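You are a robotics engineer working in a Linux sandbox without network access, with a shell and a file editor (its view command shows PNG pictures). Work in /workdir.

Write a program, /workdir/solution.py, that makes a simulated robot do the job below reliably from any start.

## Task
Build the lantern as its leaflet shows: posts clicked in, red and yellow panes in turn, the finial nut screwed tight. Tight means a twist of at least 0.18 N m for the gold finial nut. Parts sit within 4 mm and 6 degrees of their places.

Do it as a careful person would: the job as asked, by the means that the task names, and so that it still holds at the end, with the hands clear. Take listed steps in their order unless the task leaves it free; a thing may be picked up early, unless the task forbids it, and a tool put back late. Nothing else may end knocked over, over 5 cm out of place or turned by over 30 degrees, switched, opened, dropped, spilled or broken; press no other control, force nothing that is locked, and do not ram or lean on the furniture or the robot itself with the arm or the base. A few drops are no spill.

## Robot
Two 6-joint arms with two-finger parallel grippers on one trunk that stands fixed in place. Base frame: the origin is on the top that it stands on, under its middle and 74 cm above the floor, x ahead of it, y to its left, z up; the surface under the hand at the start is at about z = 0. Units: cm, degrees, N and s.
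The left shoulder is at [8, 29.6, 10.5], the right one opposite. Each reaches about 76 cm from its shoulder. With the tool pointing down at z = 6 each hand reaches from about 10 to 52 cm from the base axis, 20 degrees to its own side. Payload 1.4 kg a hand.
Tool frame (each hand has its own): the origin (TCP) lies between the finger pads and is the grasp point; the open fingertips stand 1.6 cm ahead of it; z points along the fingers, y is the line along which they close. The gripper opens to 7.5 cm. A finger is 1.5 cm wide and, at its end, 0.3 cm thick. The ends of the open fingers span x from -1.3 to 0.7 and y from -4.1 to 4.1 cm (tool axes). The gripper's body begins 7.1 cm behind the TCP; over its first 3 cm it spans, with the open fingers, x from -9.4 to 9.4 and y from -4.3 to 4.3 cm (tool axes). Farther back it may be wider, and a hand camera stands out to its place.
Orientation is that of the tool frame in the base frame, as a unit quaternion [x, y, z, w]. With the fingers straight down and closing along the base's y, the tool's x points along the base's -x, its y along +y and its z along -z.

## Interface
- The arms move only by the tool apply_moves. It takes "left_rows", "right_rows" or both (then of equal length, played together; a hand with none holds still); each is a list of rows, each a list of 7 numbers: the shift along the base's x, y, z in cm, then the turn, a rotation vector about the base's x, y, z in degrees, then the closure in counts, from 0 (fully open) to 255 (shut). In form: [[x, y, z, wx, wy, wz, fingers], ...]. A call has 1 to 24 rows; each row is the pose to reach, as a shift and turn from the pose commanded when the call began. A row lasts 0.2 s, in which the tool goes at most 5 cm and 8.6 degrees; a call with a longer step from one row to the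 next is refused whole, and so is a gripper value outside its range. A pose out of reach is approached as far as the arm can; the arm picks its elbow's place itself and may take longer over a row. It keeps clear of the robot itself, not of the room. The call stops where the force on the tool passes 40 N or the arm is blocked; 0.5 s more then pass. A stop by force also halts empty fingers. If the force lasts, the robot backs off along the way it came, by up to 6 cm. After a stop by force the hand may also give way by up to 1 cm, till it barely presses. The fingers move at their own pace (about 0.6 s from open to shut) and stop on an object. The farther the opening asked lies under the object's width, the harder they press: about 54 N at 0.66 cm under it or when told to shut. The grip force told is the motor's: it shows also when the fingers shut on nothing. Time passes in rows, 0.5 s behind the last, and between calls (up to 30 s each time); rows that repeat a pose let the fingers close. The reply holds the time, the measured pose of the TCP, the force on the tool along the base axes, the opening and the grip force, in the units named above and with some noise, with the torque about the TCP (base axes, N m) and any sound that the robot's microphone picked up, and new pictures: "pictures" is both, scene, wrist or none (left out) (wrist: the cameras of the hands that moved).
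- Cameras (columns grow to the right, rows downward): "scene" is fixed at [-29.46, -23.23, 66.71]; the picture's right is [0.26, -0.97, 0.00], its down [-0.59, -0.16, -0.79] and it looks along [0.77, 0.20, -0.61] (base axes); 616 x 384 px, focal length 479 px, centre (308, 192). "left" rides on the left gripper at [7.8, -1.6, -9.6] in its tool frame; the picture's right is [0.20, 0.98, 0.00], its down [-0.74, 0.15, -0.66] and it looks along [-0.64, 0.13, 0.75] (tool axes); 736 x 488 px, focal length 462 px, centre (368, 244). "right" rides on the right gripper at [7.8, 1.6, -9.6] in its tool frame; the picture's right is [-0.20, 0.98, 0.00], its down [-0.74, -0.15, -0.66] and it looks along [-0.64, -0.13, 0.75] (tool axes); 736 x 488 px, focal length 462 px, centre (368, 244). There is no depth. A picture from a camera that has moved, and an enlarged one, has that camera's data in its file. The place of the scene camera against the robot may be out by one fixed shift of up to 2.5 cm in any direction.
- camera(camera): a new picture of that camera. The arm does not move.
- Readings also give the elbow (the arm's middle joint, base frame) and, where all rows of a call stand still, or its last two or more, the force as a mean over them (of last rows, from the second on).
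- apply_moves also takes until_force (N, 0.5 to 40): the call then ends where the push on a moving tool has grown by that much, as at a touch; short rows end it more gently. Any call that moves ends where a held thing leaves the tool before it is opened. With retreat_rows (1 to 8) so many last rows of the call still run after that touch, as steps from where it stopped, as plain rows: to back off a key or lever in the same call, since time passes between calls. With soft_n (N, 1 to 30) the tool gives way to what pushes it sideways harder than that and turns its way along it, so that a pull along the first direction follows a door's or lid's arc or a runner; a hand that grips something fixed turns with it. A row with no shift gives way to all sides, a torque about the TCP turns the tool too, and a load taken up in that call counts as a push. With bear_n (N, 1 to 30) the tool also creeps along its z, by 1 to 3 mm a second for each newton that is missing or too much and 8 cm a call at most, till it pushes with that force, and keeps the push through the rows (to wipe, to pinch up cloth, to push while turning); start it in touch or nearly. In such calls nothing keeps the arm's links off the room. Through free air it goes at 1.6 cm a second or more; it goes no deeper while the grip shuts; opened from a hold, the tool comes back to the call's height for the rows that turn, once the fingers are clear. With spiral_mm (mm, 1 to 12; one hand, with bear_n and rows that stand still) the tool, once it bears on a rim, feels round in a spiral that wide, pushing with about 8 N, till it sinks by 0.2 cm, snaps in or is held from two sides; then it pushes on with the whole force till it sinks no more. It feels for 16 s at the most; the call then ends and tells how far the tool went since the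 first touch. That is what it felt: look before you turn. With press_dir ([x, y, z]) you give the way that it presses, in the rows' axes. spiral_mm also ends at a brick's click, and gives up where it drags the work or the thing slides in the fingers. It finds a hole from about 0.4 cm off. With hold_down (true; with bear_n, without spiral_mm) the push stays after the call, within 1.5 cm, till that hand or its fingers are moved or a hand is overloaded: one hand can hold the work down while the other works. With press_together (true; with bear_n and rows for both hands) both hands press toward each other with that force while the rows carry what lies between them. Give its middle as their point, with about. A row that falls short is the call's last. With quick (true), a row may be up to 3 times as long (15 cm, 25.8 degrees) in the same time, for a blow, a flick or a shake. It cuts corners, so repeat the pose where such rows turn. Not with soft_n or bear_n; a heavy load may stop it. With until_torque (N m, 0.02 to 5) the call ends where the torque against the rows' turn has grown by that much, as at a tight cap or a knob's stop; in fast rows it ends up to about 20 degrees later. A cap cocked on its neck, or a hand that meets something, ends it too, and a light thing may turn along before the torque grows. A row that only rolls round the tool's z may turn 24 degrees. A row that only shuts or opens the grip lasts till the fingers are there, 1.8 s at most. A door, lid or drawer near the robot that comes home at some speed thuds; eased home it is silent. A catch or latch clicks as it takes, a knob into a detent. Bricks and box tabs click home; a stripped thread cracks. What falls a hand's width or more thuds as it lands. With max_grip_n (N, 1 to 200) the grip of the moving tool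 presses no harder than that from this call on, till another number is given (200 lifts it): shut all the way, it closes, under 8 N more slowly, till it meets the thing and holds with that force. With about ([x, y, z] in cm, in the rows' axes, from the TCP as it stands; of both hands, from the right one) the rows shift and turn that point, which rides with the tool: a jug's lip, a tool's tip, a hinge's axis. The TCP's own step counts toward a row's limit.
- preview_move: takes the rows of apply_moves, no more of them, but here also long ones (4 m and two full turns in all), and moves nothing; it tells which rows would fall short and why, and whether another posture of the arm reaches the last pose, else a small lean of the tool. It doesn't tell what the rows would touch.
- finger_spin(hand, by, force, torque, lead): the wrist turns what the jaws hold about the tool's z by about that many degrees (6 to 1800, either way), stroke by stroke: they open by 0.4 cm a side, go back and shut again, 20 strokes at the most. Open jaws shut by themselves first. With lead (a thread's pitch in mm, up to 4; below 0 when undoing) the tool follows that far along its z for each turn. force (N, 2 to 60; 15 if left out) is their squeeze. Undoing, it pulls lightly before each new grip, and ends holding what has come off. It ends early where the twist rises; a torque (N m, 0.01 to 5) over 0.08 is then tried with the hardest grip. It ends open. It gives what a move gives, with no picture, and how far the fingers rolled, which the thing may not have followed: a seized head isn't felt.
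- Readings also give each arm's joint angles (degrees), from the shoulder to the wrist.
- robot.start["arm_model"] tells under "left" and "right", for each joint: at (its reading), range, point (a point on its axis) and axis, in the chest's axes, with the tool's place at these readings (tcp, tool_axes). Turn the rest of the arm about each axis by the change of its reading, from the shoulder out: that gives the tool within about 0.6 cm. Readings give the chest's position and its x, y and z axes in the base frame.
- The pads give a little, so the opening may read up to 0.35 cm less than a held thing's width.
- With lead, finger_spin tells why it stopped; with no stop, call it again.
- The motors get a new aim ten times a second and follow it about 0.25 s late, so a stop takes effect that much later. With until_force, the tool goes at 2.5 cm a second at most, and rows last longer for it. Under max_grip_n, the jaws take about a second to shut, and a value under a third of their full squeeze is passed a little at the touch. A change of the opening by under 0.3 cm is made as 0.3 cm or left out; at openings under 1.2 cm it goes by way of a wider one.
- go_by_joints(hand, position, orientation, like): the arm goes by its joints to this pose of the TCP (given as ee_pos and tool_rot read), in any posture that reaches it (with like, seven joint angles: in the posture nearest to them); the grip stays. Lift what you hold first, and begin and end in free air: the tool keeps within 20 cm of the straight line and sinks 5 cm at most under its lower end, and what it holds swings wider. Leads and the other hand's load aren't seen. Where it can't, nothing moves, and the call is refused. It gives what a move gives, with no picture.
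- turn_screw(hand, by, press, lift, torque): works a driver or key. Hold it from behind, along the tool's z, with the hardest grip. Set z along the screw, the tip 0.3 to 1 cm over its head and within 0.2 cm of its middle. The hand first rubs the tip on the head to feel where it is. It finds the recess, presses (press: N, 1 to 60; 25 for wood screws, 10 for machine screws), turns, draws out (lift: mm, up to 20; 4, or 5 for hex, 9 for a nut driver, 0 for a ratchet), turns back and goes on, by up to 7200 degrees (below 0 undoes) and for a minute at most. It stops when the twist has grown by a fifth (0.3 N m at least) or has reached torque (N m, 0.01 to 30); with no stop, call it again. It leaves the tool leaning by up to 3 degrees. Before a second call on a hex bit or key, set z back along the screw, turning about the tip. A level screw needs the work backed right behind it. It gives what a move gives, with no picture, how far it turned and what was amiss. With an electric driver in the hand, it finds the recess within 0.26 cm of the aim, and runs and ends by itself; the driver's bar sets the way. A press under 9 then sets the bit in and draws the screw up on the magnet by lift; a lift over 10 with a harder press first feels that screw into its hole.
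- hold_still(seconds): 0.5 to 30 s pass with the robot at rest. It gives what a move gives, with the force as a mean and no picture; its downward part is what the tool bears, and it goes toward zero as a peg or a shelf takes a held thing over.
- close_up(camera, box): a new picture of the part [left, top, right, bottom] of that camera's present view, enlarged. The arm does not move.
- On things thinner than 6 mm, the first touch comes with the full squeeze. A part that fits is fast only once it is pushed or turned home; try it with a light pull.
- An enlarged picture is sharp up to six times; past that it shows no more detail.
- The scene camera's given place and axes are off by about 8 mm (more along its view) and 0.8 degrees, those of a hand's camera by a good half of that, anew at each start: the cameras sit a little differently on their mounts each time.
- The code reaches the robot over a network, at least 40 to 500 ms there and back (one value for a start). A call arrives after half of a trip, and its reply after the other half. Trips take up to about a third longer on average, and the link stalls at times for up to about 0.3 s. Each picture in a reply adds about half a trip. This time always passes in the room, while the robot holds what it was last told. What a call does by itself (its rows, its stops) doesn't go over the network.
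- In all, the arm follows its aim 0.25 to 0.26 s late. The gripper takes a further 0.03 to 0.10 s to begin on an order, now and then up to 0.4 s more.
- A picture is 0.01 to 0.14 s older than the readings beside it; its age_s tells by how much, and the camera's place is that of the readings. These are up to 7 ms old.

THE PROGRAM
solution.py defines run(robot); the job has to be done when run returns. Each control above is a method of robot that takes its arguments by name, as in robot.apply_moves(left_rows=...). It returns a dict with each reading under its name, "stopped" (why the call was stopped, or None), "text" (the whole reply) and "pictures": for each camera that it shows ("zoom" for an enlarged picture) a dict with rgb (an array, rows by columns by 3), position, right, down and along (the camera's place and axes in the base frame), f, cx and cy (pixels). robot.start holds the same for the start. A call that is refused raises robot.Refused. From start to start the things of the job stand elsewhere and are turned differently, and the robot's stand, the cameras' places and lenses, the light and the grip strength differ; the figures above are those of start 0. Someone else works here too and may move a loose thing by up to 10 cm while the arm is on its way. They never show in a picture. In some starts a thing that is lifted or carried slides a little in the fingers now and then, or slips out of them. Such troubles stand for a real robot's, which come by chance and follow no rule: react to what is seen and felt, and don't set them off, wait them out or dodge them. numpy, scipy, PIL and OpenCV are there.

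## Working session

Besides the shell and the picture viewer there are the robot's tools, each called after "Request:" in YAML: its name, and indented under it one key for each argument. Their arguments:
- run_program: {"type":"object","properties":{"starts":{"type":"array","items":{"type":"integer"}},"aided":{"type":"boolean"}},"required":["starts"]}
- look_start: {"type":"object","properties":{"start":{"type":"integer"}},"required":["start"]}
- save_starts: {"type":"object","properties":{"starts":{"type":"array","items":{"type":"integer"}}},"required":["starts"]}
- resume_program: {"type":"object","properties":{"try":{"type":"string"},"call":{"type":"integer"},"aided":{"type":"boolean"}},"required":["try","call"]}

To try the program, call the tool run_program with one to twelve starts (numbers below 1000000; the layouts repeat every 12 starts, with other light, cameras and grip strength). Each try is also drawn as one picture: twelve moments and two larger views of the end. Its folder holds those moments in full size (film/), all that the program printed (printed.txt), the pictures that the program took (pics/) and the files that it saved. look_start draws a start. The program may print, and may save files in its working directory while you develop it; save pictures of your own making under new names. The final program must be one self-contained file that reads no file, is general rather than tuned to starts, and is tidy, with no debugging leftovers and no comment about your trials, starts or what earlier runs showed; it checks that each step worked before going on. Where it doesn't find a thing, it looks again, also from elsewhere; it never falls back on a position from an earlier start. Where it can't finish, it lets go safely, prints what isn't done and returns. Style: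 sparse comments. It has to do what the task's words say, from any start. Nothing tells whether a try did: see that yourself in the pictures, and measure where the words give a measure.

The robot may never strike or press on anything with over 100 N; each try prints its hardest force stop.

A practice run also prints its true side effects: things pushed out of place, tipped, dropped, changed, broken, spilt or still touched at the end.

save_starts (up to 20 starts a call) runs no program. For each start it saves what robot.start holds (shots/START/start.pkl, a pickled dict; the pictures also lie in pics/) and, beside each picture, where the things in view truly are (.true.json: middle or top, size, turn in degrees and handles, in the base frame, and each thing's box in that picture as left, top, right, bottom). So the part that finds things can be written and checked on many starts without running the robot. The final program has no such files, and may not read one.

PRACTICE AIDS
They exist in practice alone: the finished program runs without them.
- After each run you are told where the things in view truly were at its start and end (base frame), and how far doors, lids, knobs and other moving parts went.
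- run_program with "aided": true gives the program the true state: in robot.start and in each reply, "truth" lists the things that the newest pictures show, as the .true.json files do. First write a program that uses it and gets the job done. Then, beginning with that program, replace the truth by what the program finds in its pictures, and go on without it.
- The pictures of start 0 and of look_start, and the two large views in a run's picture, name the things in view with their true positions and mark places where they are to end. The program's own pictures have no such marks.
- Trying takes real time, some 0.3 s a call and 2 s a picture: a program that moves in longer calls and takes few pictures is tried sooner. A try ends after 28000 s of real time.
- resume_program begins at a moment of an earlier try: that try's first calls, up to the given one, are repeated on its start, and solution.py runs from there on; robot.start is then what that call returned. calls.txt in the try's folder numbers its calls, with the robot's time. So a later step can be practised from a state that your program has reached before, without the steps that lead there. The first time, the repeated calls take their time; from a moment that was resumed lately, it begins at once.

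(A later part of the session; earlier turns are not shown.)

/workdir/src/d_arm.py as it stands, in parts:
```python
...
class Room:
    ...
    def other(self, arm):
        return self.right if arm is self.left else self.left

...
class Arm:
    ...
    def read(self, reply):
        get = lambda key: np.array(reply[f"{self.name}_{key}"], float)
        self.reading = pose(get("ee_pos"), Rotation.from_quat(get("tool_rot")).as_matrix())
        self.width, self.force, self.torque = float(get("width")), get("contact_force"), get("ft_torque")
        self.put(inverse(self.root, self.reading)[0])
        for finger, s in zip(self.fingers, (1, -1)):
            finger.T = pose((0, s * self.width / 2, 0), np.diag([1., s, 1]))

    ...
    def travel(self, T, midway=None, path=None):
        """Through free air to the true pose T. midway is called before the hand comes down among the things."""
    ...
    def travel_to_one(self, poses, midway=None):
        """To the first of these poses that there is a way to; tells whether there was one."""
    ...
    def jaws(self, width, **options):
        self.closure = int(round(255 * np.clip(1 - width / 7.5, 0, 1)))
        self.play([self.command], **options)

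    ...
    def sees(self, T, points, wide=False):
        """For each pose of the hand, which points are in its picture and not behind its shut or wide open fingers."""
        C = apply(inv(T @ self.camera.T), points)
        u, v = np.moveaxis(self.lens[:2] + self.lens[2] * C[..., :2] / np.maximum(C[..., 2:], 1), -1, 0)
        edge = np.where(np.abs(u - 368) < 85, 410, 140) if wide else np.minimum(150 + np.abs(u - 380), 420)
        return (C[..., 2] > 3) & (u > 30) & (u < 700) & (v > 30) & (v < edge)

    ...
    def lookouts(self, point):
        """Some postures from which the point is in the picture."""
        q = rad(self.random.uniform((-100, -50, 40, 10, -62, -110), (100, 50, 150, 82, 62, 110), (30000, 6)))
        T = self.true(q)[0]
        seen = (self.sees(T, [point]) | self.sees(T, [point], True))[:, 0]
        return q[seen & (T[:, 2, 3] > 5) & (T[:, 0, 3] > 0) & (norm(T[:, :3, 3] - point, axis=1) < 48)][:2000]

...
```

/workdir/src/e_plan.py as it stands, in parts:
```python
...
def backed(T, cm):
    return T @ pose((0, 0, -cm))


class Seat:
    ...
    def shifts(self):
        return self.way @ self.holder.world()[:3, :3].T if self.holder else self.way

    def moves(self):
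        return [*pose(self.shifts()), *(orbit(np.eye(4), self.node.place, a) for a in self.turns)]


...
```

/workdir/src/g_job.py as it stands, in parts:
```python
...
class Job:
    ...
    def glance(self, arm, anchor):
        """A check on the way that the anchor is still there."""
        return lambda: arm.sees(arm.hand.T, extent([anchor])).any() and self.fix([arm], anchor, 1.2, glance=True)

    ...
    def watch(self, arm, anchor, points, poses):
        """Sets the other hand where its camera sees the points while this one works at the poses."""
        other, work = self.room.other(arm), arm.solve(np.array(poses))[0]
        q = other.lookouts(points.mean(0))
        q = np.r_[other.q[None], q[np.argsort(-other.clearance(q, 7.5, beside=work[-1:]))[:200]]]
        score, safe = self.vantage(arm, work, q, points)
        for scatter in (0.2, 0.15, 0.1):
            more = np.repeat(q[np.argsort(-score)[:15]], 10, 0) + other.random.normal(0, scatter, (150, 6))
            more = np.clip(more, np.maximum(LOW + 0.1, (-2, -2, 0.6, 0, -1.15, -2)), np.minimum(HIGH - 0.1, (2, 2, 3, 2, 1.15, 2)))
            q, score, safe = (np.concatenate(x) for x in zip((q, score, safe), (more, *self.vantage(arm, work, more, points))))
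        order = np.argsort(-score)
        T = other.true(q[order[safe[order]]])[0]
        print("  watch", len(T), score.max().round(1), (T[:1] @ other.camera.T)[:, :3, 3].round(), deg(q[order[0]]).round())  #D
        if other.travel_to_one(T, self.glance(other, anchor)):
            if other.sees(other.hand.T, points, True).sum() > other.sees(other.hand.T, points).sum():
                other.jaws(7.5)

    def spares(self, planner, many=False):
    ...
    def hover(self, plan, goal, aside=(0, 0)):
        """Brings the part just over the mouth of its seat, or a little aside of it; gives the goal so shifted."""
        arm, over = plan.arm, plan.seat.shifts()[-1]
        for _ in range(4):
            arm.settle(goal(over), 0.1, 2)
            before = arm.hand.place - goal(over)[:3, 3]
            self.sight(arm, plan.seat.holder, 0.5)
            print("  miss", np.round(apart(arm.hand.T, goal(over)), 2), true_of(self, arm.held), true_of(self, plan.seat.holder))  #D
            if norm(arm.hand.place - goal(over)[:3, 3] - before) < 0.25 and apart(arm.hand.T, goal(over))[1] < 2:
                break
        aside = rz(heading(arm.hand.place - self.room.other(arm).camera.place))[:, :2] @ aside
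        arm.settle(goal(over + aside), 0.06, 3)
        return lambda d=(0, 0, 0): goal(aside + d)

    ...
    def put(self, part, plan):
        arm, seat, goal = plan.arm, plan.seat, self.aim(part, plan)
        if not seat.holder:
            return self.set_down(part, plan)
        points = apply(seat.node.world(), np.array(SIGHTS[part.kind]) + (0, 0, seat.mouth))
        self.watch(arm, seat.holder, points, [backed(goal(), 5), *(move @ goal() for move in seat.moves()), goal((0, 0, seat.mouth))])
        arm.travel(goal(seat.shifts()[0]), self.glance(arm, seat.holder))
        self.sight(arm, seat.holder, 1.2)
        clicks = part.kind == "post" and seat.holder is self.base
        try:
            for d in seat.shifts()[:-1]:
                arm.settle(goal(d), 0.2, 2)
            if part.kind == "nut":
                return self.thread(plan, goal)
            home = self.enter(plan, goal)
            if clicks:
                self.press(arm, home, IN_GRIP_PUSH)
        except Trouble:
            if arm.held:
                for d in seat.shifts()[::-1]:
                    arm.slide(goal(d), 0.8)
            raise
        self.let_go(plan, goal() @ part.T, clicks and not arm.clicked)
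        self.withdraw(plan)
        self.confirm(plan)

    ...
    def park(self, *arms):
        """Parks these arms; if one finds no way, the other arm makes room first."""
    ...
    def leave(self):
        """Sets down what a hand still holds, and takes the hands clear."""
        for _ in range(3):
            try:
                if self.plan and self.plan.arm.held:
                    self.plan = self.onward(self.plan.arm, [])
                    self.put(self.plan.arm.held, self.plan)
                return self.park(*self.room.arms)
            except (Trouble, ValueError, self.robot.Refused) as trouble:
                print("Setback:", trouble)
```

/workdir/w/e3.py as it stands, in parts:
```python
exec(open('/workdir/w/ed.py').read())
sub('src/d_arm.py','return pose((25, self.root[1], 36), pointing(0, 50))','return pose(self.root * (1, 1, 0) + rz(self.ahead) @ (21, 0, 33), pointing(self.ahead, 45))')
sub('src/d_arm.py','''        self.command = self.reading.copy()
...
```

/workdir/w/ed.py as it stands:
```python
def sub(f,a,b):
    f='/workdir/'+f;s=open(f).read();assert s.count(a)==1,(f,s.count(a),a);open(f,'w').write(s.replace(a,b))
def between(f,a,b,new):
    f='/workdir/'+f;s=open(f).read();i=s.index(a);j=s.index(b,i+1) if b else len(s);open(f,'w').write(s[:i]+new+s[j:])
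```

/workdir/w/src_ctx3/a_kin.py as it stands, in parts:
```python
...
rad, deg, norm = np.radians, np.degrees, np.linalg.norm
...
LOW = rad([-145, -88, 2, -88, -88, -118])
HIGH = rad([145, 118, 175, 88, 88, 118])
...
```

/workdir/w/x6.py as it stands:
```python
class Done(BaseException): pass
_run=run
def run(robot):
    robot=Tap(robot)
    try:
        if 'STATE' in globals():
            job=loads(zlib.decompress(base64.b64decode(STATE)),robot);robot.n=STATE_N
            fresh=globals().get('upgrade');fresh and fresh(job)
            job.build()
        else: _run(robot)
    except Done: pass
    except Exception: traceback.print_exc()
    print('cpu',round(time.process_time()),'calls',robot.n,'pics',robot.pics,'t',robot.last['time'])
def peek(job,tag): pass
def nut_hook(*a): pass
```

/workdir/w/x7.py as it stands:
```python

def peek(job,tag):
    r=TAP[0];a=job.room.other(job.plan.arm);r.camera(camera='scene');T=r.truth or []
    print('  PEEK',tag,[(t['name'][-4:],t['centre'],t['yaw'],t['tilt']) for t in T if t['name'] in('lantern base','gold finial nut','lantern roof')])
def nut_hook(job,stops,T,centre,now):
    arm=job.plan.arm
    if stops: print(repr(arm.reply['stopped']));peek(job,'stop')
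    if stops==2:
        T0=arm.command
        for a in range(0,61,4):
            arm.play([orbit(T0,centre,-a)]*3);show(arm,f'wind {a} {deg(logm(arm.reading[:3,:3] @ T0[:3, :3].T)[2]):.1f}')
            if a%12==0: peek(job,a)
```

```bash
cd /workdir; cat > w/e1.py <<'E'
exec(open('w/ed.py').read())
sub('src/g_job.py','''        self.watch(arm, seat.holder, points, [backed(goal(), 5), *(move @ goal() for move in seat.moves()), goal((0, 0, seat.mouth))])
        arm.travel(goal(seat.shifts()[0]), self.glance(arm, seat.holder))
''','''        poses = [backed(goal(), 5), *(move @ goal() for move in seat.moves()), goal((0, 0, seat.mouth))]
        self.park(self.room.other(arm))
        arm.travel(goal(seat.shifts()[0]), self.glance(arm, seat.holder))
        if not self.watch(arm, seat.holder, points, poses):
            arm.park()
            self.watch(arm, seat.holder, points, poses)
            arm.travel(goal(seat.shifts()[0]))
''')
sub('src/g_job.py','''        if other.travel_to_one(T, self.glance(other, anchor)):
            if other.sees(other.hand.T, points, True).sum() > other.sees(other.hand.T, points).sum():
                other.jaws(7.5)
''','''        there = other.travel_to_one(T, self.glance(other, anchor))
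        if there and other.sees(other.hand.T, points, True).sum() > other.sees(other.hand.T, points).sum():
            other.jaws(7.5)
        return there
''')
sub('src/g_job.py','''while this one works at the poses."""''','''while this one works at the poses, if there is a way."""''')
sub('src/g_job.py','''np.maximum(LOW + 0.1, (-2, -2, 0.6, 0, -1.15, -2)), np.minimum(HIGH - 0.1, (2, 2, 3, 2, 1.15, 2)))''','*EASY)')
sub('src/d_arm.py','''rad(self.random.uniform((-100, -50, 40, 10, -62, -110), (100, 50, 150, 82, 62, 110), (30000, 6)))''','''self.random.uniform(*EASY, (30000, 6))''')
sub('src/d_arm.py','''LEVER = ''','''EASY = rad([(-88, -50, 40, 5, -64, -111), (88, 50, 150, 82, 64, 111)])
LEVER = ''')
sub('src/d_arm.py','''        for _ in range(4):
            if not len(poses)''','''        for _ in range(3):
            if not len(poses)''')
E
python3 w/e1.py; (python3 w/t33.py 8 0 > w/o1.txt 2>&1 &  python3 w/t33.py 2 11 > w/o2.txt 2>&1; wait); cat w/o1.txt w/o2.txt | grep -v '^[PRY]'; w/x.sh w/x6.py w/x7.py
```

```text
== layout 8
  watch 184 13.8 [[ 20. -35.  21.]] [  3. -22. 113.  80.  29. -68.]
  watch 269 13.6 [[ 40. -10.  29.]] [ 12.  10.  95.  78.  38. 109.]
  watch 272 13.8 [[ 39. -12.  30.]] [  9.   7.  98.  82.  39. 107.]
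  watch 157 13.2 [[ 36. -23.  29.]] [-11. -10. 114.  82.  33. 111.]
  watch 109 12.5 [[ 39. -23.  33.]] [-11.  -6. 101.  76.  26. 111.]
  watch 101 12.4 [[ 47. -19.  31.]] [ -2.  16.  80.  82.  27. 111.]
  watch 190 12.9 [[ 44. -12.  30.]] [  7.  18.  85.  73.  37. 103.]
  watch 330 13.9 [[15. 26. 23.]] [-24. -17. 110.  82. -42.  35.]
  watch 542 12.9 [[32. 12. 32.]] [-51. -15.  95.  55. -23.  89.]
  watch 432 13.3 [[47. 14. 20.]] [-26.   6. 100.  35. -45. 101.]
  watch 511 13.8 [[34.  7. 18.]] [-42. -12. 121.  28. -54.  94.]
  watch 547 14.1 [[ 7. 10. 29.]] [-57. -12. 101.  65. -18. -35.]
  watch 395 14.1 [[30. 25. 26.]] [-29. -16.  99.  69. -26.  76.]
  watch 509 11.0 [[ 6. 14. 28.]] [-49. -19. 116.  68. -32. -36.]
NUT DETOUR [40. -4.  0.] 0.9 left lean 34.0 34.0
NUT DETOUR [ 38. -12.   0.] 7.2 right lean 41.0 34.0
NUT  [ 16.1 -10.5  14. ] 9.1 right lean 25.0 25.0
  watch 495 13.2 [[ 9. 15. 27.]] [-37. -14. 123.  60. -61. -28.]
  strokes -65 65 [ 16.1 -10.5  13.8]
cpu 85 calls 323 t 658
== layout 0
  watch 549 14.4 [[17. -0. 28.]] [-44.  -4. 112.  41. -26. -79.]
  watch 561 14.5 [[27. 17. 23.]] [-23.  10.  85.  69. -63.  31.]
  watch 530 14.4 [[14. 14. 24.]] [-56. -13. 102.  58.  -0.  -4.]
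  watch 564 14.3 [[11.  8. 25.]] [-54. -14. 110.  38. -29. -25.]
  watch 623 14.6 [[23.  4. 21.]] [-38.  12. 103.  16. -56. -35.]
  watch 591 14.4 [[39.  8. 22.]] [-49.  -3. 114.  12. -12.  85.]
  watch 438 14.3 [[ 18. -25.  24.]] [  3. -17. 109.  66.  41. -11.]
  watch 128 11.3 [[ 12. -30.  28.]] [ 18. -31. 102.  82.   3. -16.]
  watch 449 12.3 [[46. 10. 31.]] [-31.  -3. 103.  22. -43. 111.]
  watch 495 12.8 [[34. 24. 20.]] [-25.  -1. 103.  36.   8.  35.]
  watch 575 14.2 [[16. -3. 28.]] [-54.  11.  77.  70.   0. -60.]
  watch 151 11.0 [[  9. -22.  30.]] [ 21. -29. 106.  78.  43.   4.]
  watch 607 14.0 [[35. 11. 30.]] [-53.  13.  73.  67.   8.  72.]
  watch 386 14.4 [[ 21. -25.  25.]] [  9. -11.  99.  69.  14.  -4.]
  watch 567 11.6 [[30. 14. 29.]] [-60.  -7. 101.  64.  10.  87.]
NUT DETOUR [26. 14.  0.] 6.9 right lean 42.0 34.0
NUT  [ 36.1 -14.3  14. ] 9.7 right lean 20.0 20.0
  watch 466 13.0 [[48. 12. 26.]] [-23.  -2. 110.   5. -59.  92.]
  strokes -65 65 [ 36.1 -14.3  13.8]
cpu 29 calls 323 t 589
== layout 2
  watch 558 14.4 [[41. 10. 26.]] [-30.  -9. 106.  37. -57. 109.]
  watch 135 9.7 [[ 38. -19.  28.]] [ -5.   6. 102.  68.  30.  85.]
  watch 139 13.6 [[ 12. -29.  23.]] [-11. -23. 120.  77.  27. -11.]
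  watch 195 12.6 [[ 20. -34.  25.]] [  7. -20. 104.  80.  18. -52.]
  watch 265 12.7 [[43. -4. 30.]] [ 18.  22.  83.  72.  42. 111.]
  watch 165 13.2 [[ 38. -16.  27.]] [  1.   3. 107.  82.  35. 109.]
  watch 179 12.7 [[ 43. -21.  32.]] [ -6.   6.  97.  69.  41. 108.]
  watch 531 13.5 [[ 9. 16. 28.]] [-34. -20. 113.  76. -27. -32.]
  watch 208 13.7 [[17. 26. 21.]] [ -7.  -1. 114.  82. -46.  25.]
  watch 500 13.7 [[41. 10. 33.]] [-43.   2.  80.  61. -18. 108.]
  watch 313 13.9 [[44. 26. 29.]] [-12.   1.  83.  68. -43. 111.]
  watch 341 12.6 [[ 4. 23. 26.]] [-22. -29. 134.  82. -64.  -1.]
  watch 554 14.3 [[17. 13. 27.]] [-36.   2.  96.  71. -34. -16.]
  watch 434 10.9 [[ 8. 15. 28.]] [-37. -18. 123.  67. -46. -34.]
NUT DETOUR [26. 10.  0.] 2.9 right lean 26.0 16.0
NUT DETOUR [26. 10.  0.] 6.3 right lean 42.0 34.0
NUT  [20.2 -7.9 14. ] 9.5 right lean 20.0 20.0
  watch 442 12.8 [[22. 24. 27.]] [-25.  -7.  89.  79. -29.  33.]
  strokes -65 65 [20.2 -7.9 13.8]
cpu 40 calls 314 t 611
== layout 11
  watch 533 14.5 [[15.  1. 28.]] [-48. -15. 112.  46.  -5. -79.]
  watch 539 14.5 [[35. 18. 21.]] [-45.  -3. 117.  12.  23.  63.]
  watch 503 14.4 [[18. 14. 21.]] [-54. -11. 105.  54.  27. -12.]
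  watch 322 14.4 [[18. 22. 24.]] [-13.  -9. 109.  71. -62.  17.]
  watch 377 14.4 [[17. 20. 22.]] [-25. -12. 110.  63. -58.  18.]
  watch 578 14.5 [[19. 12. 22.]] [-29.  -8. 121.  19. -64. -27.]
  watch 572 14.4 [[21.  7. 23.]] [-35.  -6. 113.  13. -45. -32.]
  watch 501 14.2 [[ 16. -12.  27.]] [ 26. -17. 110.  70.  10.  53.]
  watch 357 14.3 [[19. 24. 25.]] [-12.  -6. 103.  76. -38.  14.]
  watch 466 13.2 [[43. 15. 28.]] [-33.   6.  81.  61. -26. 100.]
  watch 403 14.0 [[ 28. -31.  31.]] [ 25. -12.  93.  70.  -3. -60.]
  watch 488 12.0 [[10.  9. 24.]] [-56. -13. 106.  62.   1. -37.]
  watch 576 14.1 [[18. 10. 29.]] [-25. -13. 122.  29. -52. -62.]
  watch 487 11.7 [[20. 16. 28.]] [-59.  -8.  89.  75. -15.  44.]
NUT DETOUR [42. 16.  0.] 4.7 left lean 19.0 16.0
NUT DETOUR [34. 16.  0.] 6.8 left lean 47.0 29.0
NUT  [36. -7. 14.] 9.3 right lean 25.0 25.0
  watch 328 13.1 [[39. 22. 19.]] [-20.   8.  89.  62. -43.  75.]
  strokes -65 65 [36.  -7.  13.8]
cpu 38 calls 338 t 618
```

Request:
run_program:
  starts: [26]
  aided: true

```text
start 26: the program ran to its end; ended at 1496 s after 856 calls; force stops 0; side effects: none; picture: runs/023_start26/film.png
truly, at the start (base frame, cm): lantern base middle [20.2, -7.9, 7.2], turned -54.0 degrees; red lantern pane middle [25.9, -26.9, 5.1], turned -97.0 degrees; yellow lantern pane middle [24.8, -35.5, 5.1], turned -97.0 degrees; red lantern pane middle [32.3, -36.4, 5.1], turned -97.0 degrees; yellow lantern pane middle [33.3, -27.8, 5.1], turned -97.0 degrees; red lantern pane middle [40.8, -28.7, 5.1], turned -97.0 degrees; yellow lantern pane middle [39.7, -37.3, 5.1], turned -97.0 degrees; ring light middle [19.0, 13.1, 2.2], turned 45.0 degrees; lantern roof middle [42.7, -7.0, 1.9], turned -86.0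 degrees; lantern post middle [29.5, 26.8, 5.3], turned -100.0 degrees; lantern post middle [28.3, 19.9, 5.3], turned -100.0 degrees; lantern post middle [36.4, 25.6, 5.3], turned -100.0 degrees; lantern post middle [35.2, 18.7, 5.3], turned -100.0 degrees; lantern post middle [43.3, 24.4, 5.3], turned -100.0 degrees; lantern post middle [42.1, 17.5, 5.3], turned -100.0 degrees; gold finial nut middle [4.4, 12.1, 1.3], turned -74.0 degrees
truly, at the end (base frame, cm): lantern base middle [20.2, -7.9, 7.2], turned -54.0 degrees; red lantern pane middle [25.2, -4.2, 5.7], turned 126.0 degrees; lantern roof middle [20.3, -7.8, 11.7], turned -54.0 degrees; lantern post middle [27.4, -7.1, 5.9], turned -135.0 degrees; gold finial nut middle [19.4, 12.2, 1.2], turned 122.0 degrees; fork carton middle [21.0, 34.4, 2.8], turned -90.0 degrees; short gold divider middle [21.0, 38.4, 1.8], turned 0.0 degrees; short gold divider middle [36.0, 34.9, 1.8], turned 0.0 degrees; pane holder middle [32.8, -32.1, 1.0], turned -97.0 degrees; divider holder middle [28.5, 37.7, 0.7], turned -90.0 degrees; long gold divider middle [28.5, 41.9, 1.8], turned 0.0 degrees; short gold divider middle [36.0, 38.4, 1.8], turned 0.0 degrees; post holder middle [35.8, 22.1, 1.0], turned -100.0 degrees
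bow [16.91, -8.11, 24.4] F [ 2.2  5.2 -0.1] ['right hand out of reach, approached as far as the arm can: row 2 (row 2: joint 4 at its end (1 is at the shoulder); short by 1.2 cm and 0.0 degrees)', "right joints allow a turn about the tool's z of: [0.0, 0.0]", 'hardest press of base, trunk or arm so far: 35 N']
Setback: the hand was stopped near the nut
  sweep 1223 [0.1  0.27 0.61]
  review base 0.77 [0.2 0.1] []
  review pane rack 0.96 [0.8 0.5] []
  review post rack 0.93 [0.4 0.3] []
  review nut 0.78 [0.4 0.8] []
CHECKPOINT 726 t=1161
NUT DETOUR [20. 12.  0.] 4.2 left lean 1.0 1.0
  [730] fix nut: 0.96:96 all 0.96:96 palm(5.5,0.4) nut(0.5,1.9)
  [733] fix nut: 0.97:95 all 0.97:95 palm(0.4,0.1) nut(0.2,0.5)
  [736] closed left lag [-1.1  2.  -3.3] F [-0.3 -0.2 -0.3] tq [ 0.02  0.01 -0.03] w 2.55 ['hardest press of base, trunk or arm so far: 35 N']
  [741] lower -0.1 at [-0.    0.16  0.06] left lag [-0.9  4.6 -0.8] F [-2.6  1.8 12. ] tq [0.   0.27 0.  ] w 2.55 ['hardest press of base, trunk or arm so far: 35 N']
CHECKPOINT 743 t=1195
NUT DETOUR [28. 10.  0.] 6.1 right lean 41.0 34.0
  [750] fix nut: 0.48:90 all 0.48:90 palm(4.0,0.1) nut(0.3,7.6)
Setback: the nut is not seen where it was
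  sweep 1227 [0.16 0.25 0.46]
  review base 0.84 [0.1 0.2] []
  review pane rack 0.92 [0.1 0.1] []
  review post rack 0.94 [0.5 0.2] []
  review nut 0.76 [0.6 0.5] []
CHECKPOINT 775 t=1282
NUT DETOUR [42. -8.  0.] 7.2 right lean 41.0 34.0
  [779] fix nut: 0.45:90 all 0.45:90 palm(7.2,0.3) nut(0.6,8.2)
Setback: the nut is not seen where it was
  sweep 1233 [0.1  0.23 0.51]
  review base 0.69 [0.2 0.4] []
  review pane rack 0.96 [0.3 0.2] []
  review post rack 0.9 [0.4 0.2] []
  review nut 0.71 [0.2 0.1] []
CHECKPOINT 802 t=1352
NUT DETOUR [42. -8.  0.] 7.2 right lean 41.0 34.0
  [806] fix nut: 0.44:88 all 0.44:88 palm(5.5,0.2) nut(0.4,6.7)
Setback: the nut is not seen where it was
  sweep 1195 [0.11 0.27 1.  ]
  review base 0.75 [0.3 0.1] []
  review pane rack 0.96 [0.1 0.1] []
  review post rack 0.93 [0.3 0.5] []
  review nut 0.82 [0.2 0.4] []
CHECKPOINT 830 t=1429
NUT DETOUR [42. -8.  0.] 7.2 right lean 41.0 34.0
  [834] fix nut: 0.43:90 all 0.43:90 palm(6.9,0.2) nut(0.6,7.5)
Setback: the nut is not seen where it was
  sweep 1208 [0.12 0.24 0.51]
  review base 0.92 [0.3 0.2] []
  review pane rack 0.96 [0.1 0.2] []
  review post rack 0.95 [0.1 0.2] []
  review nut 0.78 [0.  0.8] []
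Giving up: too many setbacks with the nut
Not done: nut
cpu 148 calls 856 pics 244 t 1495.8
```

```bash
ls /workdir/runs | tail -3
```

```text
021_start16
022_start21
023_start26
```

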